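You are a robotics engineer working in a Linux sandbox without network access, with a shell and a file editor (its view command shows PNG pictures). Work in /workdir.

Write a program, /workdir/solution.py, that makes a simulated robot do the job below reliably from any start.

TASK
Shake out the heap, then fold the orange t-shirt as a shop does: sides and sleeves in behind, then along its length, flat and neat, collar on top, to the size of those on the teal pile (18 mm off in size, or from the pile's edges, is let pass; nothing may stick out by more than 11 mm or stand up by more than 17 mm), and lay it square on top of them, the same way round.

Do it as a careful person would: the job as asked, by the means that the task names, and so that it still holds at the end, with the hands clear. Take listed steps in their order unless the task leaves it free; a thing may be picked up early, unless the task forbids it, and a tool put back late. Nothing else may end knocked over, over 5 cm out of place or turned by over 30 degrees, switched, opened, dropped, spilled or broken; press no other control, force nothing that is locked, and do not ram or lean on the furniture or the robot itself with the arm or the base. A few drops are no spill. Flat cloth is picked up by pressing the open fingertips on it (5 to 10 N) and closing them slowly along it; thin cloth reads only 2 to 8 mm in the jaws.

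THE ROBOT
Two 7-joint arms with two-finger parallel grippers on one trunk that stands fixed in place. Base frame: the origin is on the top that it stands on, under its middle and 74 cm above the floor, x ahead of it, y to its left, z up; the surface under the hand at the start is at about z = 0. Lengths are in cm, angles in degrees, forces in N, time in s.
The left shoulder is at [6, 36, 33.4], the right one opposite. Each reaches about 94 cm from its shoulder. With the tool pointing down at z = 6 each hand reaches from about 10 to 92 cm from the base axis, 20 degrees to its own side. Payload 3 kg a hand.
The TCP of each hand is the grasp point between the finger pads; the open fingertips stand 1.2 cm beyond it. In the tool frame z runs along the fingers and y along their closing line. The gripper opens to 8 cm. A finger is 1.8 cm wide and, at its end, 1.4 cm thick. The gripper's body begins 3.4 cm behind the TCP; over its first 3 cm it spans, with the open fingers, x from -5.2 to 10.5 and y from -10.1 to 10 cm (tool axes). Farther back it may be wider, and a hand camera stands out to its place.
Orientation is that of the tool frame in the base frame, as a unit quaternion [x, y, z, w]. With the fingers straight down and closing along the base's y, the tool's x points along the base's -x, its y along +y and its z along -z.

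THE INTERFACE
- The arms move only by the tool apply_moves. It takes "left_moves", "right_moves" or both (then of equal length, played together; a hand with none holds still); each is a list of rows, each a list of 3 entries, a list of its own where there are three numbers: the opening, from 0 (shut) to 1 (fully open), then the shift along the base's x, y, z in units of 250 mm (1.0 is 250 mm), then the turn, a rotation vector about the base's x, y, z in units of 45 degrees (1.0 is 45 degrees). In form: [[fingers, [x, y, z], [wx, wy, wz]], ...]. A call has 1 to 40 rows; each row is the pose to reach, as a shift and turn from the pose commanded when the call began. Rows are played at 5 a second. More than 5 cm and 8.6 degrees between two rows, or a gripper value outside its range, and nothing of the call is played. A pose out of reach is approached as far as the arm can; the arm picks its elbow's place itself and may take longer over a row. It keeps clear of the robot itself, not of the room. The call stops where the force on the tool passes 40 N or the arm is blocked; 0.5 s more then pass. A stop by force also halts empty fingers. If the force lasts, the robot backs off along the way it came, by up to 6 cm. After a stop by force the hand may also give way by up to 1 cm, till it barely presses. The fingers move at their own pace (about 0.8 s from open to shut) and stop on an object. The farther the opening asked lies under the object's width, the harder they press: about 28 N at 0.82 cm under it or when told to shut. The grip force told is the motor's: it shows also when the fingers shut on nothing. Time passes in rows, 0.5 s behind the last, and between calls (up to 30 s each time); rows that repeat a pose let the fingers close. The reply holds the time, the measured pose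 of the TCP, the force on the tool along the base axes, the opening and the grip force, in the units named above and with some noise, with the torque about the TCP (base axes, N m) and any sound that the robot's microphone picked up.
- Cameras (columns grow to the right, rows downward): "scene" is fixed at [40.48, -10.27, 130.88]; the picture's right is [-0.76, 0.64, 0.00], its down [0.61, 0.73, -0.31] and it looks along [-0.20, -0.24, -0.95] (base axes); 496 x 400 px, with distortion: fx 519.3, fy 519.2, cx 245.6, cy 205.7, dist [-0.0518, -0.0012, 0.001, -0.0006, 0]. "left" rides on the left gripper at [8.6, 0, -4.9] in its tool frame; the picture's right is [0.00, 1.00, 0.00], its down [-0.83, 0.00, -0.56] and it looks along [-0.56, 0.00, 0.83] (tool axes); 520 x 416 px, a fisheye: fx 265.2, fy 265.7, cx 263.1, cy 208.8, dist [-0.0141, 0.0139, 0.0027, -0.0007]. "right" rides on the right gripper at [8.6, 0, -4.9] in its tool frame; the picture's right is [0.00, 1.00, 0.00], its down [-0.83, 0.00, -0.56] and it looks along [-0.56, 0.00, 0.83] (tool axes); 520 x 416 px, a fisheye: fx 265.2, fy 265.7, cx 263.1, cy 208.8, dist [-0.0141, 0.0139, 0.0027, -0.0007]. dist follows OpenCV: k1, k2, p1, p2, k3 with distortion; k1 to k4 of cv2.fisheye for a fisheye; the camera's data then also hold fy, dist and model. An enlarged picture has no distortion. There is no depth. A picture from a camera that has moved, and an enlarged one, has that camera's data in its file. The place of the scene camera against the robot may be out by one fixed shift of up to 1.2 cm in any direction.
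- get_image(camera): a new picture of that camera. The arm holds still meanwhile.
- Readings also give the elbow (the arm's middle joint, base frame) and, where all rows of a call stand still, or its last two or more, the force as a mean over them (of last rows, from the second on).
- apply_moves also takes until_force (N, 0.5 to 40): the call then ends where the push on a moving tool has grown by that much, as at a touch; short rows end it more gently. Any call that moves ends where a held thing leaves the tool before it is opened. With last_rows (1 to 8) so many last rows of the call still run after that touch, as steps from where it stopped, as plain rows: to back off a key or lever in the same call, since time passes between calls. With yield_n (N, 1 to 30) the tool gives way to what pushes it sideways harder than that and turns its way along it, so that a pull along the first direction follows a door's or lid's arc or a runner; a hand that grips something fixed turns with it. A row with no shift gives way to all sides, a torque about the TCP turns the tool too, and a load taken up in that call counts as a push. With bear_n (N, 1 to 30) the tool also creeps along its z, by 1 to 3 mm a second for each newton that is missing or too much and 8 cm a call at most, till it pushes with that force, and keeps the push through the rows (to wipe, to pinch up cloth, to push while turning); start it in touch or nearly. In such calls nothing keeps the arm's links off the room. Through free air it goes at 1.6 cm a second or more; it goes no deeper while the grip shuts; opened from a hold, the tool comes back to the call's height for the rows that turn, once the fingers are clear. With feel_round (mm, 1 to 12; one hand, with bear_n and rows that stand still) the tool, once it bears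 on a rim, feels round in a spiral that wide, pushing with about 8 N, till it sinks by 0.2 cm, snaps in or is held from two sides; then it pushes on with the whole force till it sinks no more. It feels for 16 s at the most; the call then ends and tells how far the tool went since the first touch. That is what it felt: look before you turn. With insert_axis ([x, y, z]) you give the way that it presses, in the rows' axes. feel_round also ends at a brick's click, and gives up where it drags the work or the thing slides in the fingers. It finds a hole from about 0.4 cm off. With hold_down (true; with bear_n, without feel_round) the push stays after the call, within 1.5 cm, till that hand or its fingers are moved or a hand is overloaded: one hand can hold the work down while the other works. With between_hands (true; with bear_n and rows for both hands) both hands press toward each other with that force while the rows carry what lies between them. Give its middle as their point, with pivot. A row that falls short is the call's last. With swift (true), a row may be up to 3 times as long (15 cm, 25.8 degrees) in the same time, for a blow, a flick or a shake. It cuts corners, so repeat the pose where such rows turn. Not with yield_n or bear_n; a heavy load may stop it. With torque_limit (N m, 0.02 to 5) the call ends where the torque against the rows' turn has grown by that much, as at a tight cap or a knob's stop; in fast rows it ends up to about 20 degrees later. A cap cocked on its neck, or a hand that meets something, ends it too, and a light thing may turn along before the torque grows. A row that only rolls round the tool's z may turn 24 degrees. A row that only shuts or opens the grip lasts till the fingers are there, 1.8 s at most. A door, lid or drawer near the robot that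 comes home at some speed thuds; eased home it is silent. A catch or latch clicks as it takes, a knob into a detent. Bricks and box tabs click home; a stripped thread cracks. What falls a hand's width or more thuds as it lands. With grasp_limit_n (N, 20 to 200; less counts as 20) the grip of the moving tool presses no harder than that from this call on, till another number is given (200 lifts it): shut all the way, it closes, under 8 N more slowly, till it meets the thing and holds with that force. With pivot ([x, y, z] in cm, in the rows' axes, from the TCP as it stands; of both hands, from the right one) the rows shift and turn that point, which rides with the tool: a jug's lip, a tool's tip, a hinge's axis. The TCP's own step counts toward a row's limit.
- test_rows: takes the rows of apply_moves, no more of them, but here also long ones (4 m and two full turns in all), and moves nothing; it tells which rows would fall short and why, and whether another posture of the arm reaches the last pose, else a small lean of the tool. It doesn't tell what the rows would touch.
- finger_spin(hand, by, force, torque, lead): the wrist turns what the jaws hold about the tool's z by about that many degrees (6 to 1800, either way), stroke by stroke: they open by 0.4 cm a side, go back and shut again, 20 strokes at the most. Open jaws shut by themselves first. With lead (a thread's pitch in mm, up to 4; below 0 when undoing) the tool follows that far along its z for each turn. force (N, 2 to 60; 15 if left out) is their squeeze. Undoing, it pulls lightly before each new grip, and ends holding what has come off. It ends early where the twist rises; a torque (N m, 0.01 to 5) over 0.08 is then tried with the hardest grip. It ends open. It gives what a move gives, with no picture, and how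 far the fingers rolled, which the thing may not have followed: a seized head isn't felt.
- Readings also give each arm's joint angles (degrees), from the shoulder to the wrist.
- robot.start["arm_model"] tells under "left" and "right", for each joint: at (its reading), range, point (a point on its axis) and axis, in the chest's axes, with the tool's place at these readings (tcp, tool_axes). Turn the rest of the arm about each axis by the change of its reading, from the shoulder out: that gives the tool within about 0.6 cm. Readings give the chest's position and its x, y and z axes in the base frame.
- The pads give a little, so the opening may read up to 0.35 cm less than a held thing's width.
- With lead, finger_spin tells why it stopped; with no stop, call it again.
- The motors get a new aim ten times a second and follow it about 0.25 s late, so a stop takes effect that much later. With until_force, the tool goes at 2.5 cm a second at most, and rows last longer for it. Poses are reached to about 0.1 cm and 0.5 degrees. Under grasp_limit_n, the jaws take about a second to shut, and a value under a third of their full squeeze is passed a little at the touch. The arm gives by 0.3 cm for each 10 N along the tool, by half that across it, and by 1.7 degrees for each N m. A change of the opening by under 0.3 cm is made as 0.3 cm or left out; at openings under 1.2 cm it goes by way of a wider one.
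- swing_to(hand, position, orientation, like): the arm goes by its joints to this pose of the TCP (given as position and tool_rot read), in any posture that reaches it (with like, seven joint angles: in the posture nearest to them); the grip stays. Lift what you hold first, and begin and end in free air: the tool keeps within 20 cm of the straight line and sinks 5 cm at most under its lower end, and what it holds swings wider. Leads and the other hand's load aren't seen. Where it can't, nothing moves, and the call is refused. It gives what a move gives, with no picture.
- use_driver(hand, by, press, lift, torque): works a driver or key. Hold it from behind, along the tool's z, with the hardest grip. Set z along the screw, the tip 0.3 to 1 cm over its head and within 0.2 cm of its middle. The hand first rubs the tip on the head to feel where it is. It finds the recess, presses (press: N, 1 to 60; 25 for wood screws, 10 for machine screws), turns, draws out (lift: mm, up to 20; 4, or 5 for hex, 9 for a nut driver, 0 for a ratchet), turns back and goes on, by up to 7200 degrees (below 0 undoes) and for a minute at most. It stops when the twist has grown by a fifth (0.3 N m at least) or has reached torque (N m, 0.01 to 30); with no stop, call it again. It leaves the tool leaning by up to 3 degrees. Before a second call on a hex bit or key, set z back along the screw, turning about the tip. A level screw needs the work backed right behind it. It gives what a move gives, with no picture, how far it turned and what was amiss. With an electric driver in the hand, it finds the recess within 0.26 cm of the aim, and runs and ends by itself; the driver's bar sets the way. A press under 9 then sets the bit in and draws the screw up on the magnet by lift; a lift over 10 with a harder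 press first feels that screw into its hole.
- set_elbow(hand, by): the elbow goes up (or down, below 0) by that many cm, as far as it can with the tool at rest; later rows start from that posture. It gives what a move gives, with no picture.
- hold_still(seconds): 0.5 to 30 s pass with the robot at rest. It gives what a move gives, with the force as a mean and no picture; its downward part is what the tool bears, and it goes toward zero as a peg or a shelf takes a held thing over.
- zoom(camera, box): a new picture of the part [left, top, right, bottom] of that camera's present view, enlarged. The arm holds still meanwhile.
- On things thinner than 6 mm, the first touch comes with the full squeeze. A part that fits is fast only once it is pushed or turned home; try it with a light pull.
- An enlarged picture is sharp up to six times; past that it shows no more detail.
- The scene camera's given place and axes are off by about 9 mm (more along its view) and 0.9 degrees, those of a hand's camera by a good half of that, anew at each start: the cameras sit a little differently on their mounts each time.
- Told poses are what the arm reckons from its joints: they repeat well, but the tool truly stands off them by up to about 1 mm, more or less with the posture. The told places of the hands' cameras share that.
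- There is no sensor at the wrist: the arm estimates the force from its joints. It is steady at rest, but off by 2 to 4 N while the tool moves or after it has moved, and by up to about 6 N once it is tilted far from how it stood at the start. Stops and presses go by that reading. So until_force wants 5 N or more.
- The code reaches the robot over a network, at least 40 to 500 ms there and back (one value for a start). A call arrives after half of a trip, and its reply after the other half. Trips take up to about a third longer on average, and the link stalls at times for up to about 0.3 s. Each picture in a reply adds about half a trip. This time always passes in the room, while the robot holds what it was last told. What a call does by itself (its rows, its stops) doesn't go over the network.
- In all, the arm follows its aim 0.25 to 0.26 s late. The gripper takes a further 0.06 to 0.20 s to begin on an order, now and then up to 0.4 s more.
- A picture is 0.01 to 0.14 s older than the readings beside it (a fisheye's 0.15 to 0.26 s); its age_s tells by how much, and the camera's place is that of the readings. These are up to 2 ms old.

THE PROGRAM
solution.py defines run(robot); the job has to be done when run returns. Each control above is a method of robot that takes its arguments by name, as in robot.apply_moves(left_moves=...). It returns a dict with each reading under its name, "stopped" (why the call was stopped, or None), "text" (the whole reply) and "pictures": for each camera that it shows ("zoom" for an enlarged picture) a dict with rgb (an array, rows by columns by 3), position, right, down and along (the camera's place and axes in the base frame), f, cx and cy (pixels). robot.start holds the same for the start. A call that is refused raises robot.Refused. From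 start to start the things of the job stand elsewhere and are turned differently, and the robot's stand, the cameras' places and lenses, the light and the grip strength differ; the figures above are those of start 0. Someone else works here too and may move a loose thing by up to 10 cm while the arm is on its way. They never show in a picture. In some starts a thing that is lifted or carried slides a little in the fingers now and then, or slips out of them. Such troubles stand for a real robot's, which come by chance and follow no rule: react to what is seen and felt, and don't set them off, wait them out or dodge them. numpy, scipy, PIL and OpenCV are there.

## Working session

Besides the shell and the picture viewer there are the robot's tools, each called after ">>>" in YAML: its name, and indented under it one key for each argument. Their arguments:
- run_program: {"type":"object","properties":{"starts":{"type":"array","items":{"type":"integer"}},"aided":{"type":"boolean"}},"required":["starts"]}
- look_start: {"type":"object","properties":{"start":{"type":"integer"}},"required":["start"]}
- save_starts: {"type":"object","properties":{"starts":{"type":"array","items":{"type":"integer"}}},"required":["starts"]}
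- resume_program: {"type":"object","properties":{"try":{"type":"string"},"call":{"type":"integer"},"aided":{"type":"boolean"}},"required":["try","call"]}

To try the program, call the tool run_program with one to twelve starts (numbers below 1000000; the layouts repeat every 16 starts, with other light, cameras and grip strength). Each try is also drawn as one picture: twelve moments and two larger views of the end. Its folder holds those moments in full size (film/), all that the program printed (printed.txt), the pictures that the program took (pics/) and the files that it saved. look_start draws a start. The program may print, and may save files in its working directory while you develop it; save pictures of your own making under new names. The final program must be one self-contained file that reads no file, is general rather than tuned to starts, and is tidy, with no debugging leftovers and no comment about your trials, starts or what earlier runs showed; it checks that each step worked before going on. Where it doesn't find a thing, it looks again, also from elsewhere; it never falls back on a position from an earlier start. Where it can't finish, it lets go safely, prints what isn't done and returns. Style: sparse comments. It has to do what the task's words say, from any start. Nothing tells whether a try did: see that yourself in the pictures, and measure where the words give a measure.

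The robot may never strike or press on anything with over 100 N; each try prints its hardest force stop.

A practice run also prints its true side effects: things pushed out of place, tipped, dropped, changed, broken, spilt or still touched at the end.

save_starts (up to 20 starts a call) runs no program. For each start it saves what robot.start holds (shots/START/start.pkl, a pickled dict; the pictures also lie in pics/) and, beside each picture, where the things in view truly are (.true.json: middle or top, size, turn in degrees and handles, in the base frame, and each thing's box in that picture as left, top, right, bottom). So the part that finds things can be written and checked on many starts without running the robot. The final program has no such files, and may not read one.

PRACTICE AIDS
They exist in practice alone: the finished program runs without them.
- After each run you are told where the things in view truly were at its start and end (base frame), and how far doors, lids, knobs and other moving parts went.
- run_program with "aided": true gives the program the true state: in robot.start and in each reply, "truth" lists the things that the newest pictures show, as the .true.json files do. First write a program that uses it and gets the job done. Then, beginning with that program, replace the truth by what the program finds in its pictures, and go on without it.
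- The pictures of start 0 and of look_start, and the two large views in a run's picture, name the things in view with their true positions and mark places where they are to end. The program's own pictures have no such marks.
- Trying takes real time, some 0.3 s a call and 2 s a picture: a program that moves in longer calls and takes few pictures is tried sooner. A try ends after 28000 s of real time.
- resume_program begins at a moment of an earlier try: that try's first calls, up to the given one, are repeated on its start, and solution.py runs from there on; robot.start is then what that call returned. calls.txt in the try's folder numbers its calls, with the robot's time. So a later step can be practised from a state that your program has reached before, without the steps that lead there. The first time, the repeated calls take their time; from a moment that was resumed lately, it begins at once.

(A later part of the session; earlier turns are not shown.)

```bash
cd /workdir; cat dev/job.py | sed -n 1,420p
```

```text
class Setback(Exception):
    pass


def expect(fine, otherwise):
    if not fine:
        raise Setback(otherwise)


def close_to(xy, places, radius):
    return any(np.linalg.norm(xy - p) < radius for p in places)


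def wrapped(hand, xy, yaw):
    """The same yaw, counted from the middle of the wrist's range, and how far from that middle it is."""
    middle = heading(np.asarray(xy)[:2] - SHOULDER[hand][:2]) - 45 * SIDE[hand]
    off = (yaw - middle + 180) % 360 - 180
    return middle + off, abs(off)


def clear_of_bases(pos, rot):
    body = pos + np.array([[0, 7.5, -6], [0, -7.5, -6], [8, 0, -6], [0, 0, -20]]) @ np.swapaxes(rot.as_matrix(), -1, -2)
    return np.all([np.linalg.norm((body - base)[..., :2], axis=-1).min(-1) > 15 for base in SHOULDER.values()], 0)


def pinch_aim(hand, xy, yaw, lean=0, also=(), swivel=20):
    """The (yaw, lean) nearest to the wanted one with which the hand reaches xy, or None; `swivel` degrees of yaw weigh as 6 of lean."""
    change, leans = [a.ravel() for a in np.meshgrid(np.arange(-90, 270, 10.0), np.arange(-16, 31, 2.0))]
    yaws, off = wrapped(hand, xy, yaw + change)
    rot = Rot.from_euler("ZY", np.c_[yaws, leans], degrees=True) * DOWN
    fine = off < 152
    for p in (xy, *also):
        gap = wrist_gap(hand, at(p, 1.6), rot)
        fine &= (gap > WRIST_NEAR + 2) & (gap < WRIST_FAR - 0.5) & clear_of_bases(at(p, 1.6), rot)
    cost = np.abs((change + 90) % 180 - 90) / swivel + np.abs(leans - lean) / 6 + 2.0 * (change > 90)
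    if fine.any():
        k = np.argmin(np.where(fine, cost, np.inf))
        return yaws[k], leans[k]


def snap(view, xy, margin, front):
    """The point nearest to xy that lies `margin` inside the shirt's outline and well on the table."""
    inside = ndimage.distance_transform_edt(~view.table) * RES
    pts = view.xy[view.shirt & (np.abs(inside - margin) < 0.15) & (view.xy[..., 0] < front - 2.8)]
    expect(len(pts), "the shirt's outline is not as expected")
    return pts[np.argmin(np.linalg.norm(pts - xy, axis=1))]


def edge_line(pts, down, sign, skip=(7, 3)):
    """A side edge as a point and a direction; sign picks the side."""
    v, u = pts @ down, pts @ across(down) * sign
    bins = np.arange(v.min() + skip[0], v.max() - skip[1], 1.0)
    expect(len(bins) > 3, "the shirt's outline is not as expected")
    far = np.array([u[np.abs(v - b) < 0.5].max() for b in bins])
    slope, offset = stats.siegelslopes(far, bins)
    point = down * bins.mean() + across(down) * sign * (offset + slope * bins.mean() + RES / 2)
    return point, unit(down + across(down) * sign * slope)


def crossing(line, down, v):
    """The point of a line (a point and a direction) that lies v along `down`."""
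    point, along = line
    return point + along * (v - point @ down) / (along @ down)


def ends(pts, point, down):
    """Where a line through the shirt enters and leaves it."""
    v = ((pts - point) @ down)[np.abs((pts - point) @ across(down)) < 0.6]
    expect(len(v), "the shirt's outline is not as expected")
    return point + down * v.min(), point + down * v.max()


def peak(pts, near, direction, radius):
    """The farthest point in a direction among those near a place."""
    pts = pts[np.linalg.norm(pts - near, axis=1) < radius]
    expect(len(pts), "the shirt's outline is not as expected")
    return pts[pts @ direction > (pts @ direction).max() - 0.25].mean(0)


class Strip:
    """The shirt with both sides folded in, measured along its middle."""

    def __init__(self, view, down, skip=(6, 3)):
        self.pts = view.xy[view.shirt]
        self.edges = [edge_line(self.pts, down, s, skip) for s in (1, -1)]
        self.down = unit(self.edges[0][1] + self.edges[1][1])
        self.side = across(self.down)
        v = self.pts @ self.down
        self.top, self.bottom = v.min(), v.max()
        self.neck = np.percentile(v, 0.3) - 0.3

    def edge(self, k, v):
        return crossing(self.edges[k], self.down, v)

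    def middle(self, v):
        return (self.edge(0, v) + self.edge(1, v)) / 2

    def width(self, v):
        return (self.edge(0, v) - self.edge(1, v)) @ self.side

    def bulge(self):
        return max((sign * (self.pts - point) @ across(along)).max() for sign, (point, along) in zip((1, -1), self.edges))

    def end(self, v, u, k):
        return ends(self.pts, self.middle(v) + u * self.side, self.down)[k]


LOOK = ([44, 33, 48], (0, 22), 1)
PARK = {"left": ([42, 52, 45], (-45, 0), 1), "right": ([38, -38, 38], (45, 0), 1)}
POSTURE = {"left": [4, -17, 0, 113, 1, 106, 4], "right": [-4, -44, 0, 151, 0, 73, -49]}
FACING = {"left": -90, "right": 90}
LEFTWARD = np.array([0, 1.0])
PILE_TOP = 4.1
HANG = 16.5
PATIENCE = 420


class Job:
    def __init__(self, robot):
        self.robot, self.arms = robot, Arms(robot)
        self.mount = {h: np.zeros(3) for h in HANDS}
        self.wood, self.pinched = {}, {}
        self.let_go, self.missed = [], []
        self.pile_left = 0
        self.truth = None  #D

    def late(self):
        return self.arms.last["time_s"] - self.robot.start["time_s"] > PATIENCE

    def insist(self, fine, otherwise):
        """A flaw is a reason to start over for as long as there is time for that."""
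        expect(fine or self.late(), otherwise)

    def go(self, **ways):
        if not self.arms.go(**ways):
            raise Setback(self.arms.last["stopped"] or "a place was out of reach")

    def picture(self, hand):
        reply = self.robot.get_image(camera=hand)
        self.truth = truth(reply) or self.truth  #D
        pic = self.placed(hand, reply["pictures"][hand])
        if hand not in self.wood:
            self.wood[hand] = wood_hue(pic)
        return pic

    def placed(self, hand, pic):
        return dict(pic, position=pic["position"] + self.arms.rot[hand].apply(self.mount[hand]))

    def zoom(self, pic, xy, half, z=0.5):
        uv = project(pic, np.array([[xy[0] + a, xy[1] + b, z] for a in (-half, half) for b in (-half, half)]))
        h, w = pic["rgb"].shape[:2]
        lo, hi = np.maximum(uv.min(0), 0), np.minimum(uv.max(0), [w - 1, h - 1])
        return self.placed("left", self.robot.zoom(camera="left", box=[int(v) for v in (*lo, *hi)])["pictures"]["zoom"])

    def calibrate(self):
        """Find each hand camera's true place from where it shows the fingers."""
        todo = list(HANDS)
        for shift in (0, 9, -9):
            self.go(**{h: [([38, {"left": 33, "right": -66}[h] + shift, 24], (0, 40), 0.6), (), ()] for h in todo})
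            for h in list(todo):
                reply = self.robot.get_image(camera=h)
                error = mount_error(reply["pictures"][h], np.array(self.arms.last[h + "_position"]), self.arms.rot[h], self.arms.last[h + "_opening"])
                log("mount", h, None if error is None else error * 10)
                if error is not None:
                    self.mount[h] = error
                    todo.remove(h)
            if not todo:
                return

    def view(self, *hands, z=0.4):
        self.shots = [(self.picture(h), self.wood[h]) for h in hands]
        return View(self.shots, z)

    def look(self, z=0.4):
        arms = self.arms
        near = {h: [([36, arms.pos[h][1], max(arms.pos[h][2], 26)],)] for h in HANDS if arms.pos[h][0] < 32}
        if near:
            arms.go(**near)
        arms.go(left=[LOOK, ()], right=[PARK["right"], ()])
        for h, pose in (("left", LOOK), ("right", PARK["right"])):
            if np.abs(np.array(arms.last[h + "_joint angles"]) - POSTURE[h]).max() > 28:
                log("posture", h, arms.last[h + "_joint angles"])
                arms.swing(h, *pose[:2], POSTURE[h])
        view = self.view("left", z=z)
        if not view.shirt.any() or view.xy[view.shirt][:, 1].min() < self.pile_left - 5:
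            view = self.look_wide()
        return view

    def look_wide(self):
        """Look over the whole table with both hands, and from other places if the shirt does not show."""
        for left, right in ((LOOK[0], [36, -45, 35]), ([46, 5, 50], [42, -62, 48]), ([48, 55, 50], [46, -22, 50])):
            self.go(left=[(left, *LOOK[1:]), ()], right=[(right, (0, 20), 1), ()])
            view = self.view("left", "right")
            if view.area() > 120:
                return view
        raise Setback("the shirt is nowhere to be seen")

    def holds(self, hand):
        return self.arms.grip[hand] == 0 and self.arms.last[hand + "_opening"] > 0.12

    def take(self, opening=0.5, top=0.4, above=12, force=7, **spots):
        """Pinch the cloth at each hand's (xy, aim)."""
        arms = self.arms
        expect(all(aim for _, aim in spots.values()), "the cloth lies out of reach")
        for _ in range(3):
            self.go(**{h: [(at(xy, top + above), aim, opening), (at(xy, top + 4),), (at(xy, top + 1.7),)] for h, (xy, aim) in spots.items()})
            arms.pinch(list(spots), force)
            say(arms.last, "pinch %.2f %d" % (opening, force))
            self.pinched.update({h: (xy, across(toward(aim[0])) * opening * 4) for h, (xy, aim) in spots.items()})
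            spots = {h: s for h, s in spots.items() if not self.holds(h)}
            if not spots:
                return
            opening, above = min(1, opening + 0.15), 4
            self.go(**{h: [(arms.pos[h] + [0, 0, 3],), (None, None, opening)] for h in spots})
        self.missed += [xy for xy, _ in spots.values()]
        raise Setback("the cloth would not come between the fingers")

    def lift(self, *hands, by=5):
        arms = self.arms
        self.go(**{h: [(arms.pos[h] + [0, 0, by],), ()] for h in hands})
        arms.sync(hands)
        say(arms.last, "lifted")
        expect(all(self.holds(h) for h in hands), "the cloth slipped from the fingers")

    def span(self):
        """The length of cloth left between the two pinches."""
        (a, gather_a), (b, gather_b) = self.pinched["left"], self.pinched["right"]
        return np.linalg.norm(a - b) - abs(gather_a @ unit(a - b)) - abs(gather_b @ unit(a - b))

    def tighten(self, most):
        """Move the left hand outward until the resting right hand feels the cloth pull; gives the span that just keeps it taut."""
        arms = self.arms
        rest = arms.last["right_force"][1]
        for _ in range(int(most / 2)):
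            expect(arms.play({"left": [(arms.pos["left"] + [0, 2, 0], arms.rot["left"], 0)] * 4}), "the cloth slipped from the fingers")
            pull = arms.last["right_force"][1] - rest
            if pull > 1.5:
                break
        span = np.linalg.norm(arms.pos["left"] - arms.pos["right"])
        log("taut", span, pull)
        return span - max(pull - 2, 0) / 1.6

    def release(self, *hands, opening=0.35, away=(0, 0, 11)):
        arms = self.arms
        self.let_go, self.missed = [arms.pos[h][:2] for h in hands], []
        arms.play({h: [(arms.pos[h], arms.rot[h], opening)] for h in hands})
        self.go(**{h: [(arms.pos[h] + [0, 0, 3], None, opening), (arms.pos[h] + [0, 0, 3] + away,)] for h in hands})

    def put_down(self):
        """Lay down whatever the hands still hold and take them clear."""
        arms = self.arms
        arms.sync()
        say(arms.last, "put down", True)
        held = [h for h in HANDS if self.holds(h) and arms.pos[h][2] > 9]
        free = [h for h in HANDS if h not in held]
        if free:
            arms.play({h: [(arms.pos[h] + [0, 0, 1], arms.rot[h], max(0.5, arms.grip[h]))] for h in free})
            arms.go(**{h: [(at(arms.pos[h], max(arms.pos[h][2], 22)),)] for h in free})
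            arms.go(**{h: [PARK[h]] for h in free})
        if held:
            y = {"right": max(self.pile_left + 11, 20), "left": 52 if len(held) > 1 else 40}
            arms.go(**{h: [(at(arms.pos[h], 55),), ([46, y[h], 55], (FACING[h], 0)), ([46, y[h], 25],), ([29, y[h], 4],)] for h in held})
            self.release(*held)

    def shake(self, *hands, depth=9):
        arms = self.arms
        strokes = {h: [(arms.pos[h] - [0, 0, depth * s], arms.rot[h], 0) for s in (1, 0, 1, 0, 0)] for h in hands}
        expect(arms.play(strokes, swift=True), "the shake was cut short")

    def survey(self):
        self.calibrate()
        view = self.look_wide()
        self.front = np.median([view.xy[column, j, 0].max() for j, column in enumerate(view.table.T) if column.any()])
        self.find_pile(np.median(view.xy[view.pile][:, 1]) if view.pile.any() else 0)
        log("front", self.front, "pile left", self.pile_left)
        return view

    def find_pile(self, y):
        """Measure the pile from above: its middle, its size and the way from its collar to its fold."""
        for shift in (12, 2, 26, -10):
            self.go(left=[([42, max(y + shift, -22), 46], (0, 22), 1), ()])
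            view = self.view("left", z=2.8)
            pts = view.xy[view.pile].astype(np.float32)
            if not len(pts):
                continue
            centre, size, angle = cv2.minAreaRect(pts)
            along = toward(angle + 90 * (size[1] > size[0]))
            close = self.zoom(self.shots[0][0], centre, 16, 4)
            scores = [neckline(close, centre - max(size) / 2 * d, d, 4) for d in (along, -along)]
            log("pile", np.array(centre), np.array(size), heading(along * np.sign(scores[0] - scores[1])) + 90, np.array(scores) * 10)
            if 18 < min(size) and max(size) < 28 and len(pts) * RES**2 > 0.9 * np.prod(size) and abs(scores[0] - scores[1]) > 0.2:
                self.centre, self.along = np.array(centre), along * np.sign(scores[0] - scores[1])
                self.width, self.length = min(size) + 0.55, max(size) + 0.8
                self.pile, self.pile_left = pts[::7], pts[:, 1].max()
                return
        raise Setback("the teal pile is nowhere to be seen")

    def hang_length(self, watcher):
        pic, pos = self.picture(watcher), self.arms.pos[OTHER[watcher]]
        side = at(across(unit((pos - pic["position"])[:2])), 0)
        S, Z = np.meshgrid(np.arange(-25, 25, RES), np.arange(0, pos[2], RES))
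        P = at(pos, 0) + S[..., None] * side + Z[..., None] * np.array([0, 0, 1])
        seen = biggest(ndimage.binary_opening(sample(pic, orange(pic, self.wood[watcher]), P) > 0.15, iterations=2))
        expect(seen.any(), "nothing hangs from the hand")
        return pos[2] - Z[seen].min()

    def grip_at(self, hand, xy, yaw, lean=0):
        """A hand's (xy, aim) if it can pinch there well clear of the pile, else None."""
        aim = pinch_aim(hand, xy, yaw, lean)
        if aim and np.linalg.norm(self.pile - xy, axis=1).min() > 6.5 and not close_to(xy, self.missed, 4):
            return xy, aim

    def sharp_corner(self, view):
        """The most pointed corner of the outline that a hand can pinch upright, if possible not one that was just held."""
        cover = ndimage.gaussian_filter(view.shirt.astype(float), 1.5 / RES)
        edge = view.shirt & ndimage.binary_dilation(view.table, iterations=3) & (view.xy[..., 0] < self.front - 2)
        edge &= ~ndimage.binary_erosion(view.shirt)
        pts, found = view.xy[view.shirt], []
        for tip, blunt in sorted(zip(view.xy[edge], cover[edge]), key=lambda c: c[1])[:400:4]:
            d = unit(tip - pts[np.linalg.norm(pts - tip, axis=1) < 4].mean(0))
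            hand = "right" if tip[1] < 27 else "left"
            grip = self.grip_at(hand, tip - 1.5 * d, heading(d), 10)
            if grip:
                awkward = abs(grip[1][1] - 10) + abs((grip[1][0] - heading(d) + 180) % 360 - 180) / 10
                found.append((blunt + 0.003 * awkward + 0.1 * (hand == "left") + 0.25 * close_to(tip, self.let_go, 7), hand, grip))
        return min(found, key=lambda f: f[0])[1:] if found else None

    def any_grip(self, view):
        """A hand, a grip and its height: on a corner of the shirt, else on a part that lies on the pile."""
        corner = self.sharp_corner(view)
        if corner:
            return *corner, 0.4
        view = View(self.shots, PILE_TOP + 1.5)
        pts = view.xy[ndimage.binary_erosion(view.shirt, iterations=10)]
        pts = pts[np.all(np.abs((pts - self.centre) @ np.c_[self.along, across(self.along)]) < [self.length / 2 - 2.5, self.width / 2 - 2.5], 1)]
        expect(len(pts), "no corner of the shirt is in reach")
        xy = pts[np.argmax(pts @ (across(self.along) - self.along))]
        return "right", (xy, pinch_aim("right", xy, heading(self.along) + 90)), PILE_TOP + 1.6

    def known_grip(self, view, lie, hand, point, margin, turn=-90):
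        """A grip on a point of the cut, if that lies bare and in reach."""
        xy = snap(view, lie.place(point), margin, self.front)
        if np.linalg.norm(xy - lie.place(point)) < 3.5:
            return self.grip_at(hand, xy, heading(lie.place(point + np.array([0, 0.1])) - lie.place(point)) + turn)

    def next_move(self, view, lie):
        """Choose how to take up a shirt whose lie is known: by one side, across from corner to corner, or by one corner."""
        shoulder, cuff, corner = np.array([11.5, 4.1]), np.array([25.5, 12.2]), np.array([16, 46.8])
        for top, opposite in ((shoulder, 1), (shoulder, -1), (cuff, -1)):
            for s in (-1, 1):
                a, b = top * [s, 1], corner * [s * opposite, 1]
                if not (lie.bare(a) and abs(lie.depth(lie.unfolded(a))) > 4 and (lie.bare(b) or opposite == 1 and abs(lie.depth(lie.unfolded(b))) < 5)):
                    continue
                right, left = self.known_grip(view, lie, "right", a, 1.3), self.known_grip(view, lie, "left", b, 1.3, 170)
                if right and left and left[0][1] > right[0][1] + 12:
                    log("two hands", a, b, right, left)
                    return (self.lay_open, right, left) if opposite == 1 else (self.lay_across, right, left)
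        for hand, point in (("right", shoulder), ("right", cuff), ("left", corner)):
            for s in (1, -1):
                grip = lie.bare(point * [s, 1]) and self.known_grip(view, lie, hand, point * [s, 1], 1.6)
                if grip:
                    return self.spread, hand, grip

    def spread(self, hand, grip, top=0.4):
        """Shake the shirt from one hand, pinch its lowest tip with the other and lay it down between the two."""
        other, s, (xy, aim) = OTHER[hand], SIDE[hand], grip
        log("spread from", hand, xy, aim, top)
        expect(aim, "the cloth lies out of reach")
        self.go(**{other: [PARK[other]], hand: [(at(xy, 22), aim)]})
        self.take(top=top, **{hand: (xy, aim)})
        self.lift(hand)
        self.go(**{hand: [(at([max(xy[0], 38), xy[1]], 62), (FACING[hand] / 2, 0))]})
        self.go(**{hand: [([38, 25 + 5 * s, 66], (FACING[hand], 0))], other: [([40, 25 - 41 * s, 42], (FACING[other], -38), 1)]})
        self.shake(hand)
        self.robot.hold_still(seconds=0.8)
        length = self.hang_length(other)
        log("length", length)
        self.go(**{hand: [([38, 25 - 11 * s, length + 3],), ([38, 25 + 19 * s, max(length - 24, 12)],)]})
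        self.go(**{other: [([38, 25 - 15 * s, 22], (FACING[other], 0), 0.6), ()]})
        view = self.view(other)
        pts = view.xy[view.shirt]
        score = pts @ [-0.18, -s]
        tip = pts[score > score.max() - 0.7].mean(0)
        xy = tip + 1.8 * unit(pts[np.linalg.norm(pts - tip, axis=1) < 5].mean(0) - tip)
        log("tail", tip, xy)
        self.take(0.55, **{other: (xy, pinch_aim(other, xy, FACING[other]))})
        self.lay_diagonal(np.clip(length - 10, 32, 44), 20)

    def lay_across(self, right, left):
        self.take(right=right, left=left)
        self.lift(*HANDS)
        self.lay_diagonal(self.span() - 1, 14)

    def lay_diagonal(self, span, doubt):
        self.go(**{h: [([40, 27 + span * SIDE[h] / 2, 38], (FACING[h], 0))] for h in HANDS})
        self.lay_inward({h: (FACING[h], 0) for h in HANDS}, span, doubt, max(self.pile_left + 1.5, 11), 16.5, 22, 7)
        self.release(*HANDS, opening=0.5)

    def lay_inward(self, aims, span, doubt, y, x_right, x_left, shake):
        """Hang the shirt taut between both hands, shake it and draw it in over the table's edge."""
        def ways(*places):
            return {h: [([x + skew * SIDE[h] / 2, y + np.sqrt(span**2 - skew**2) * (h == "left"), z], aims[h]) for x, z, skew in places] for h in HANDS}

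        log("span", span)
        self.go(**ways((44, 38, 0), *[(49, 45, 0)] * 4))
        span = self.tighten(doubt)
        self.go(**ways((49, 45, 0)))
        self.shake(*HANDS, depth=shake)
        say(self.arms.last, "shaken")
        x_left = max(x_left, SHOULDER["left"][0] + np.sqrt(max(0, 25**2 - (y + span - SHOULDER["left"][1]) ** 2)))
        x, skew, out = (x_right + x_left) / 2, x_left - x_right, self.front + 7
        self.go(step=3.5, **ways((out, 45, 0), (out, 14, 0), (out, 14, 0), (x + 5, 6, skew), (x, 3, skew)))
        say(self.arms.last, "laid", True)

    def collar_y(self):
        return max(self.pile_left + 5, 13.5)

    def lay_open(self, right, left):
```

```bash
cd /workdir; cat dev/job.py | sed -n 420,800p
```

```text
    def lay_open(self, right, left):
        """Hold the shirt by one side and lay it out flat, collar to the right."""
        self.take(0.46, right=right, left=left)
        self.lift(*HANDS)
        turn = 90 - heading(left[0] - right[0])
        aims = {"right": (np.clip(right[1][0] + turn, -20, 110), 0), "left": (np.clip(left[1][0] + 30, -90, 100), 0)}
        self.lay_inward(aims, self.span() - 1, 12, self.collar_y() + 4.3, 22, 17.5, 11)
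        self.release(*HANDS)

    def far_half(self, view):
        """The lie of the shirt, judged by the part that was drawn in last."""
        within = (view.xy[..., 0] > 26) & (view.xy[..., 0] < self.front - 0.3)
        lie = fit_lie(view, False, within, [[x, view.xy[view.shirt][:, 1].mean(), a, 1, 0] for x in (25, 29, 33, 37) for a in (80, 90)])
        log("far half", lie.q, "miss", lie.miss)
        return lie

    def face_up(self, lie):
        score = neckline(self.zoom(self.shots[0][0], lie.place([0, 3]), 10), lie.place([0, 0]), lie.down, 0.5)
        log("FACE", score, "true", self.truth and self.truth["own_corners"][3][0] > self.truth["own_corners"][2][0])
        return score > 0.65

    def far_corner(self, view, lie):
        return peak(view.xy[view.shirt], lie.place(HEM * [-1, 1]), lie.down - lie.side, 7)

    def flip(self, view, lie):
        """Lift the shirt by the far fold line and lay it face down with that side folded in."""
        pts = view.xy[view.shirt]
        corner = self.far_corner(view, lie)
        a, b = lie.place([0.15 - self.width / 2, 2.5]), corner + (HEM[0] - self.width / 2 - 0.45) * lie.side
        log("corner", corner, lie.cut(corner))
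        down = unit(b - a)
        top, hem = ends(pts, a, down)
        top = top + 2.0 * down
        aims = {"right": pinch_aim("right", top, heading(down)), "left": (heading(down) - 90, 0)}
        log("flip grips", top, hem, aims)
        self.go(right=[(at(top, 12.4), aims["right"], 0.5)], left=[(at(hem, 12.4), aims["left"], 0.5)])
        for opening in (4.3, 4.8, 5.3):
            self.take_edges({"left": (hem, -down, aims["left"][0])}, opening, (4.5, 5.5), gap=opening - 3.5)
            if self.arms.last["left_opening"] > 0.2:
                break
            self.release("left", opening=0.5, away=(0, 1, 0))
        else:
            raise Setback("the fingers would not take both layers of the hem")
        self.pinched["left"] = hem - 3.5 * down, np.zeros(2)
        self.take(above=6, right=(top, aims["right"]))
        self.lift(*HANDS)
        aims = {h: (aims[h][0] + 83 - heading(down), 0) for h in HANDS}
        self.lay_inward(aims, self.span() - 1, 8, self.collar_y() + 3.5, 16.5, 21.5, 5)
        self.release(*HANDS)

    def half_folded(self, view):
        """The lie of the shirt if it is flat with the near side folded in, else None."""
        y = view.xy[view.shirt][:, 1].mean()
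        lie = fit_lie(view, True, view.xy[..., 0] < self.front - 0.3, [[x, y, a, 1, 0, -7, 18 - x] for x in (26, 29, 32) for a in (76, 83, 90)])
        folds = lie.depth(lie.unfolded([[0, 2], [0, LENGTH]])) - self.width / 2
        gaps = [np.linalg.norm(view.xy[view.shirt] - p, axis=1).min() for p in lie.place([NECK, NECK * [-1, 1], HEM * [-1, 1]])]
        log("half folded", lie.q, "miss", round(lie.miss * 1000), "fold at", folds + self.width / 2, "gaps", np.array(gaps))
        if lie.miss < 0.04 and max(gaps[:2]) < 0.8 and gaps[2] < 1.3 and np.all(np.abs(folds + 0.95) < 2.1) or lie.miss < 0.07 and self.late():
            return lie

    def open_out(self, view):
        """Work the shirt until it lies flat and face down, collar to the right, with the near side folded in."""
        done, flips = None, 0
        for _ in range(10):
            move = None
            if done == self.flip and (lie := self.half_folded(view)):
                return view, lie
            flips = 0 if done == self.spread else flips + (done == self.flip)
            if done in (self.flip, self.lay_open) and flips < 2:
                lie = self.far_half(view)
                if lie.miss < 0.085 and done == self.lay_open and self.face_up(lie):
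                    move = self.flip, view, lie
                elif lie.miss < 0.17:
                    right = self.known_grip(view, lie, "right", np.array([-11.5, 4.1]), 1.3)
                    left = self.grip_at("left", snap(view, self.far_corner(view, lie), 1.3, self.front), -90)
                    move = right and left and (self.lay_open, right, left)
            if not move and view.area() > 550 and flips < 2:
                lie = fit_lie(view, True)
                log("lie", lie.q, "miss", lie.miss)
                move = lie.miss < 0.125 and self.next_move(view, lie)
            done, *how = move or (self.spread, *self.any_grip(view))
            log("MOVE", done.__name__, self.arms.last["time_s"])
            try:
                done(*how)
            except Setback as why:
                print("Taking the shirt up anew:", why)
                log("setback", why)
                self.put_down()
                done = None
            view = self.look()
        raise Setback("the shirt would not lie flat")

    def fold_outer(self, view, lie):
        """Turn the far side in by its sleeve and its hem."""
        out = lie.fold[0]
        down = across(out)
        pts = view.xy[view.shirt]
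        seam = lie.place([[-u, 4.5 + 0.62 * (u - 16)] for u in np.arange(25, 17, -0.25)])
        along = unit(seam[0] - seam[-1])
        inward = across(along)
        sleeve = ends(pts, seam[np.argmax(seam[:, 0] < self.front - 2)], inward)[0]
        hem = ends(pts, self.far_corner(view, lie) - 1.8 * down, -out)[0]
        log("sleeve", sleeve, lie.cut(sleeve), lie.depth(sleeve), "hem", hem, lie.cut(hem), lie.depth(hem))
        yaw = {"left": heading(-down), "right": heading(along)}
        self.go(right=[(at(sleeve, 12), (yaw["right"], 0), 0.35)], left=[(at(hem, 12), (yaw["left"], 0), 0.4)])
        self.take_edges({"left": (hem, -out, yaw["left"])}, 3.2, (5.5, 6.5), gap=0.8)
        if not self.holds("left"):
            self.take(0.45, above=4, left=(hem - 1.2 * out, (yaw["left"], 0)))
        self.take(0.325, above=6, right=(sleeve + 0.9 * inward, (yaw["right"], 0)))
        sleeve, hem = sleeve + 2.2 * inward, hem - 2.4 * out
        flap = {"right": lie.depth(sleeve) - self.width + 1.3, "left": lie.depth(hem) - self.width + 1.75}

        def arc(xy, flap, gather, steps):
            fold, back = xy - flap * out, flap - gather
            while np.linalg.norm(fold - back * out - SHOULDER["left"][:2]) < 20.5:
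                back -= 0.2
            return [at(fold + k * (flap if k > 0 else back) * out, z) for k, z in steps]

        right = arc(sleeve, flap["right"], 2.2, ((0.65, 6), (0.1, 9.5), (-0.55, 9), (-1, 7.5)))
        left = arc(hem, flap["left"], 0.6, [(k, 1.6 + z * flap["left"]) for k, z in ((0.5, 0.6), (0, 0.9), (-0.6, 0.72), (-1, 0.46))])
        turn = 2 * (heading(down) - yaw["right"])
        self.go(step=2.5, turn=8.4, left=[(p,) for p in left], right=[(p, (yaw["right"] + turn * share, 0)) for p, share in zip(right, (0.15, 0.5, 0.85, 1))])
        say(self.arms.last, "outer")
        self.release(*HANDS, opening=0.55, away=[2, -3, 4])
        s = Strip(self.look(0.9), LEFTWARD)
        top, bottom = s.width(s.top + 4) - self.width, s.width(s.bottom - 2) - self.width
        log("strip", s.width(s.top + 4), s.width(s.bottom - 2), "length", s.bottom - s.top, "heading", heading(s.down), "ends", s.middle(s.top), s.middle(s.bottom), "bulge", s.bulge())
        self.zoom(self.shots[0][0], s.middle(s.top + 24), 26, 1)  #D
        expect(max(abs(top), abs(bottom), abs(s.bottom - s.top - LENGTH), s.bulge()) < 5, "the far side did not fold in")
        self.insist(-2.8 < top < 0.3 and -4 < bottom < 0.3 and s.bottom - s.top > LENGTH - 0.8 and s.bulge() < 1.3, "the sides did not fold in evenly")
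        return s

    def stereo(self, xy, half, z):
        """Two close pictures from a little apart."""
        pics = []
        for shift in (0, 8):
            self.go(left=[(self.arms.pos["left"] + [0, shift, 0],), (), ()])
            self.shots = [(self.picture("left"), self.wood["left"])]
            pics.append(self.zoom(self.shots[0][0], xy, half, z))
        return pics

    def take_edges(self, spots, opening, rolls, lean=0, gap=0.3):
        """Hold an edge down with one finger and push it up with the other, which skims the table; a spot is (edge, inward, yaw)."""
        arms = self.arms

        def pose(h, width, roll):
            edge, inward, yaw = spots[h]
            s = np.sign(across(toward(yaw)) @ inward)
            rot = tool(yaw, lean, s * roll)
            pad, heel = rot.apply([0, s * width / 2, TIP]), rot.apply([[x, -s * (width / 2 + 1.4), TIP] for x in (-0.9, 0.9)])
            return at(edge + inward * (opening - gap) - pad[:2], -heel[:, 2].min() - 0.05), (yaw, lean, s * roll)

        first = {h: pose(h, opening, rolls[0]) for h in spots}
        self.go(**{h: [(p + [0, 0, 3], aim, opening / 8), (p + [0, 0, 1],), (p,), ()] for h, (p, aim) in first.items()})
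        say(arms.last, "down")
        steps = list(zip(np.linspace(opening, 2, 5), np.linspace(*rolls, 5)))[1:]
        rows = {h: [(pose(h, w, r)[0], tool(*pose(h, w, r)[1]), w / 8) for w, r in steps] for h in spots}
        for h in spots:
            rows[h] += [(rows[h][-1][0] + at(0.3 * spots[h][1], 0.05), rows[h][-1][1], 0)] * 3
            arms.aim[h] = np.array(pose(h, *steps[-1])[1])
        if not arms.play(rows):
            arms.play({h: [(arms.pos[h], arms.rot[h], 0)] * 2 for h in spots})
        say(arms.last, "edge")

    def take_shoulders(self, s):
        """Gives where each hand holds the shirt: how far beside its middle and how far below the neck."""
        arms = self.arms
        v = s.top + 3
        u = inner = s.width(v) / 2 - 2.6
        while np.linalg.norm(s.middle(v) + inner * s.side - SHOULDER["left"][:2]) < 20.5:
            inner -= 0.2
        edges = {"right": s.end(v, inner, 0), "left": s.end(v, -u, 0)}
        yaws = {"left": heading(-s.side) - 180, "right": heading(-s.side)}
        arms.swing("left", [50, 33, 18], (-180, -12), [-81, 20, 84, 138, -23, 55, -159])
        arms.swing("right", [30, 8, 20], (0, -12), [12, 15, 51, 128, -35, 42, 87])
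        self.go(left=[(at(edges["left"] + [4, 2], 13), (yaws["left"], -12), 0.5)], right=[(at(edges["right"] - [0, 3], 12), (yaws["right"], -12), 0.5)])
        self.take_edges({h: (edges[h], s.down, yaws[h]) for h in HANDS}, 3.8, (4.5, 5.5), -12)
        self.go(**{h: [(arms.pos[h] + [0, 0, 2.5],), ()] for h in HANDS})
        say(arms.last, "up")
        empty = [h for h in HANDS if not self.holds(h)]
        if empty:
            self.take(0.7, 0.7, 4, 10, **{h: (edges[h] + 3 * s.down, (yaws[h], -12)) for h in empty})
            self.lift(*empty, by=2.5)
        held = {h: edges[h] + (5.8 if h in empty else 3.5) * s.down for h in HANDS}
        log("shoulders", edges, u, inner, empty)
        return {h: np.array([(held[h] - s.middle(v)) @ s.side, held[h] @ s.down - s.neck]) for h in HANDS}

    def hem_half(self, down):
        """The middle of the hem and the direction of the part that lies on the table, each side seen by its own hand."""
        views = {h: self.view(h, z=0.5) for h in HANDS}
        for _ in range(2):
            edges, hem = {}, []
            for h, view in views.items():
                pts = view.xy[view.shirt]
                pts = pts[pts @ down > (pts @ down).max() - 14]
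                point, along = edges[h] = edge_line(pts, down, -SIDE[h], (0.5, 3))
                hem.append(ends(pts, point + 2.5 * SIDE[h] * across(down), along)[1] @ down)
            corners = [crossing(line, down, np.mean(hem)) for line in edges.values()]
            down = unit(edges["left"][1] + edges["right"][1])
        log("hem", np.array(corners), np.array(hem), [round(heading(e[1]), 1) for e in edges.values()], np.linalg.norm(corners[0] - corners[1]))
        self.lower_edges = edges
        return np.mean(corners, 0), down

    def fold_length(self, s):
        """Draw the shoulders toward the pile, lay them over onto the hem and stroke the collar flat."""
        arms = self.arms
        held = self.take_shoulders(s)
        depth = np.mean([v for _, v in held.values()])
        log("held", held)

        def ways(*poses):
            """A pose is the middle between the hands, their height, the way to the hem, the slope at which the cloth leaves them and the grip."""
            return {h: [(at(xy + u * across(down), z) + (v - depth) * at(toward(slope)[0] * down, -toward(slope)[1]), (heading(down) - 180 - 90 * SIDE[h], -12), grip)
                        for xy, z, down, slope, grip in poses] for h, (u, v) in held.items()}

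        down, hem, start = toward(97), np.array([35.3, max(self.pile_left + 23, 28)]), s.middle(s.neck + depth)
        back, high = hem - down * (39.5 - depth), LENGTH / 2 - 0.4 - depth
        self.go(step=2.5, **ways((start + [4, 0], 13, s.down, 30, 0), ([41.5, max(hem[1] - 12, start[1])], 25, toward(105), 50, 0),
                                 *[(back, 22, down, 60, 0)] * 2, *[(hem - down * 22, high, down, 90, 0)] * 3))
        hem, down = self.hem_half(down)
        end = hem + (0.8 - depth) * down
        self.go(step=2, **ways((end - 16.5 * down, high - 2, down, 100, 0), *[(end - 7.5 * down, 0.55 * high, down, 135, 0)] * 3))
        hem, down = self.hem_half(down)
        neck = hem + 0.8 * down
        end = neck - depth * down
        self.go(step=2, **ways((end - 1.5 * down, 4.6, down, 180, 0), (end, 3.4, down, 180, 0)))
        say(arms.last, "folded", True)
        self.go(step=1.5, **ways(*[(end + d * down, z, down, 180, grip) for d, z, grip in ((0, 3.4, 0.15), (1.8, 4.1, 0.55), (6, 4.2, 0.55), (7, 8, 0.55))]))
        arms.go(step=2.5, **{h: [(at(neck + d * down - 5.4 * SIDE[h] * across(down), z), (heading(down) - 180 - 90 * SIDE[h], -20), 0.2)
                                 for d, z in ((0, 9), (-9, 8), (-9, 4.1), (-4, 3.8), (2.4, 3.6), (2.8, 7))] for h in HANDS})
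        say(arms.last, "stroked", True)
        self.go(left=[(arms.pos["left"] + [5, 0, 8],), ([50, 36, 30], (-130, 0), 0.5)], right=[(arms.pos["right"] + [-1, -4, 8],), ([36, -28, 30], (30, 0), 0.5)])
        return self.folded(down)

    def folded(self, down):
        """Measure the folded shirt where it lies."""
        self.arms.swing("left", [42, self.centre[1] + 12, 46], (0, 22), [-35, -17, 0, 113, 1, 106, 4])
        self.find_pile(self.centre[1])
        view = View(self.shots, 1.4)
        expect(view.area() > 300, "the folded shirt is not where it was")
        s = Strip(view, down, (2.5, 6))
        s.fold = np.median([s.end(s.top + 3, u, 0) @ s.down for u in np.linspace(-9, 9, 7)])
        usual, most = rim(s.pts, s.middle(s.fold), -s.down)
        s.length = most[2]
        log("bundle", s.width(s.top + 2), s.width(s.top + 17), s.bottom - s.fold, heading(s.down), s.middle(s.fold), "usual", usual, "most", most)
        self.zoom(self.shots[0][0], s.middle(s.top + 12), 16, 1)  #D
        expect(abs(s.length - self.length) < 5, "the shirt did not fold along its length")
        self.insist(-2 < most[1] + most[3] - self.width < 1.5 and np.all((most - usual)[[0, 1, 3]] < 1.2) and -2.6 < s.length - self.length < 1.8, "the halves did not meet evenly")
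        return s

    def side_edge(self, hand, point, down):
        """Where the folded shirt's side lies beneath a hand that hovers over it."""
        view = self.view(hand, z=0.7)
        outward = -SIDE[hand] * across(down)
        pts = view.xy[view.shirt & ndimage.binary_dilation(view.table, iterations=2)] - point
        v, u = pts @ down, pts @ outward
        near = [(b, u[k].max()) for b in np.arange(-5, 3.1, 0.5) if (k := (np.abs(v - b) < 0.25) & (np.abs(u) < 2.5)).any()]
        expect(len(near) > 4, "the folded shirt is not where it was")
        slope, offset = stats.siegelslopes(*np.array(near).T[::-1])
        log("side", hand, offset, slope, len(near))
        return point + outward * (offset + RES / 2)

    def sides(self, half, *poses):
        """Ways for hands that hold the sides; a pose is (middle, height, heading from right to left hand, share of the lean for laying)."""
        def way(h, xy, z, yaw, share):
            lean, roll = (10 * share, 40 + share * np.clip(12 * (6.9 - half), 0, 11)) if h == "left" else (-13 * share, 18 - 12 * share)
            return at(xy + SIDE[h] * (half + TIP * np.sin(np.radians(roll))) * toward(yaw), z), (yaw - 90 * SIDE[h], lean, -roll)
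        return {h: [way(h, *pose) for pose in poses] for h in HANDS}

    def take_sides(self, s):
        """Pinch both halves of the folded shirt at its two sides; gives the fingertips' places and the shirt's middle between them."""
        arms = self.arms
        v, yaw = s.fold + HANG, heading(-s.side)
        edge, tips = {"right": s.edge(0, v), "left": s.edge(1, v)}, {}
        self.go(left=[(at(edge["left"] + [6, 6], 26), (yaw - 90, 0, -10), 0.5)], right=[([34, -4, 28], (yaw + 90, 0, -10), 0.5)])
        for h in HANDS:
            inward, aim = SIDE[h] * s.side, (yaw - 90 * SIDE[h], 0, -12)
            for least, thick in ((3.9, 0.5), (4.6, 0.46), (5.2, 0.4)):
                self.go(**{h: [(at(edge[h] - inward, 11), aim, 0.5)] * int(arms.pos[h][2] > 11) + [(at(edge[h], 7), aim, 0.5), (), ()]})
                edge[h] = self.side_edge(h, edge[h], s.down)
                overhang = (crossing(self.lower_edges[h], s.down, v) - edge[h]) @ inward
                opening = min(least + np.clip(overhang, 0, 1.2), 5.6)
                log("overhang", h, overhang, opening)
                self.take_edges({h: (edge[h], inward, aim[0])}, opening, (46 / opening, 18))
                tips[h], gap = (arms.pos[h] + arms.rot[h].apply([0, 0, TIP]))[:2], arms.last[h + "_opening"]
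                self.go(**{h: [(arms.pos[h] + [0, 0, 2],), ()]})
                say(arms.last, "up")
                self.picture(h)  #D
                if gap > thick and arms.last[h + "_opening"] > gap - 0.15:
                    break
                self.go(step=1.5, **{h: [(arms.pos[h] - at(1.2 * inward, 1.3),), (None, None, 0.4), (arms.pos[h] + at(-2 * inward, 1),)]})
            else:
                raise Setback("the fingers would not take both halves")
            if h == "left":
                self.go(left=[(at(tips[h], 5.2), (aim[0], 0, -40))])
        return tips, (edge["left"] + edge["right"]) / 2

    def stack(self, s):
        """Carry the folded shirt by its sides and lay it on the pile, fold first."""
        arms, along, top = self.arms, self.along, PILE_TOP
        tips, middle = self.take_sides(s)
        start, half = (tips["left"] + tips["right"]) / 2, np.linalg.norm(tips["left"] - tips["right"]) / 2
        first, last = heading(-s.side), heading(along) + 90
        over = self.centre + across(along) * ((middle - start) @ s.side + 0.1) + along * (self.length / 2 - 0.9)
        clear, end = start - 14 * s.down, over - along * (HANG - 1)
        carry = [(start, 5.5, first, 0), (start - 2 * s.down, 10, first, 0), (start - 9 * s.down, 19, first, 0), (clear, 26, first, 0)]
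        carry += [(clear + (over - clear) * t, 26, first + (last - first) * t, 0.4 * t) for t in (0.25, 0.5, 0.75, 1, 1, 1)]
        self.go(step=2.5, turn=6, near=16, **self.sides(half, *carry))
        say(arms.last, "over", True)
        if arms.last["right_elbow"][2] < 57:
            arms.last = self.robot.set_elbow(hand="right", by=25)
        expect(all(self.holds(h) for h in HANDS), "the shirt slipped from the fingers")
        self.go(step=1.8, near=16, **self.sides(half, (over, top + HANG + 1.5, last, 0.5), (end + along * 4.5, top + 8.5, last, 0.9),
                                                (end + along * 0.5, top + 5, last, 1), (end, top + 2.8, last, 1)))
        say(arms.last, "stacked", True)
        arms.go(step=1, near=16, **{h: [(arms.pos[h] + at(SIDE[h] * out * across(along), up), None, 0.35) for out, up in ((0.6, 0), (1.5, 1), (1.5, 3))] for h in HANDS})
        self.go(near=16, **{h: [(arms.pos[h] + [9, 2 * SIDE[h], 12],)] for h in HANDS})
        self.go(left=[([45, 10, 35], (-10, 10))], right=[([40, -45, 35], (110, 0))])

    def inspect(self):
        """Look down on the pile; gives what is amiss with the shirt's outline, and places on its top with their heights."""
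        centre, along = self.centre, self.along
        self.go(left=[(at(centre + [8, -4], 40), (0, 25), 1), ()], right=[([34, -56, 40], (60, 0)), ()])
        pics = self.stereo(centre, 17, PILE_TOP + 1)
        view = View(self.shots, PILE_TOP + 1.6)
        expect(view.area() > 300, "the shirt is not on the pile")
        usual, most = rim(view.xy[view.shirt], centre, along)
        xy, heights = relief(*pics, centre, PILE_TOP + 2.4)
        inside = np.all((xy - centre) @ np.array([along, across(along), -along, -across(along)]).T < usual - [0.8, 0.8, 1.5, 0.8], -1)
        expect(inside.any(), "the shirt is not on the pile")
        beyond = most - np.array([self.length, self.width] * 2) / 2
        collar = neckline(pics[0], centre - most[2] * along, along, PILE_TOP + 2)
        log("END usual", usual, "most", most, "h50", np.median(heights[inside]), "max", heights[inside].max(), "neck", collar, "t", self.arms.last["time_s"])
        checks = {"its size is off": max(np.abs(beyond[:2] + beyond[2:])) > 1.8,
                  "it is not square on the pile": max(np.abs(beyond)) > 1.8,
                  "a part sticks out": max(most - usual - [0, 0, 0.3, 0]) > 1.1,
                  "its collar does not show where the pile's does": collar < 0.65}
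        return [flaw for flaw, found in checks.items() if found], xy[inside], heights[inside]

    def pat(self, xy, heights):
        """Press the highest places down with the fingertips."""
        arms, along = self.arms, self.along
        above, spots, left = max(heights.max() + 2, PILE_TOP + 6), [], heights > min(PILE_TOP + 3.4, np.median(heights) + 1)
        while left.any() and len(spots) < 12:
            spots.append(xy[np.argmax(heights * left)])
            left &= np.any(np.abs((xy - spots[-1]) @ np.c_[along, across(along)]) > [4, 2.5], 1)
        spots.sort(key=lambda p: heading(p - self.centre))
        log("pat", np.array(spots))
        self.go(left=[(at(spots[0], PILE_TOP + 14), (heading(along) - 90, 0), 0.32)])
        arms.go(left=[(at(p, z),) for p in spots for z in (above, PILE_TOP + 3.4, PILE_TOP + 2.3, PILE_TOP + 2.3, above)])
        say(arms.last, "patted")
        self.go(left=[(at(arms.pos["left"], PILE_TOP + 14),)])

    def finish(self):
        """Pat the shirt on the pile flat; gives what is amiss with it then."""
        flaws, xy, heights = self.inspect()
        for _ in range(3):
            if heights.max() < min(PILE_TOP + 3.7, np.median(heights) + 1.3) or len(flaws) > 1:
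                break
            self.pat(xy, heights)
            flaws, xy, heights = self.inspect()
        return flaws + ["a part stands up"] * int(heights.max() > min(PILE_TOP + 4.6, np.median(heights) + 1.8))

    def work(self):
        """Gives what is left undone."""
        view = self.survey()
        while True:
            try:
                self.stack(self.fold_length(self.fold_outer(*self.open_out(view))))
                flaws = self.finish()
            except Setback as why:
                self.put_down()
                flaws = [str(why)]
            if not flaws or self.late():
                return flaws
            print("Starting over:", "; ".join(flaws))
            log("REDO", flaws)
            view = self.look()
```

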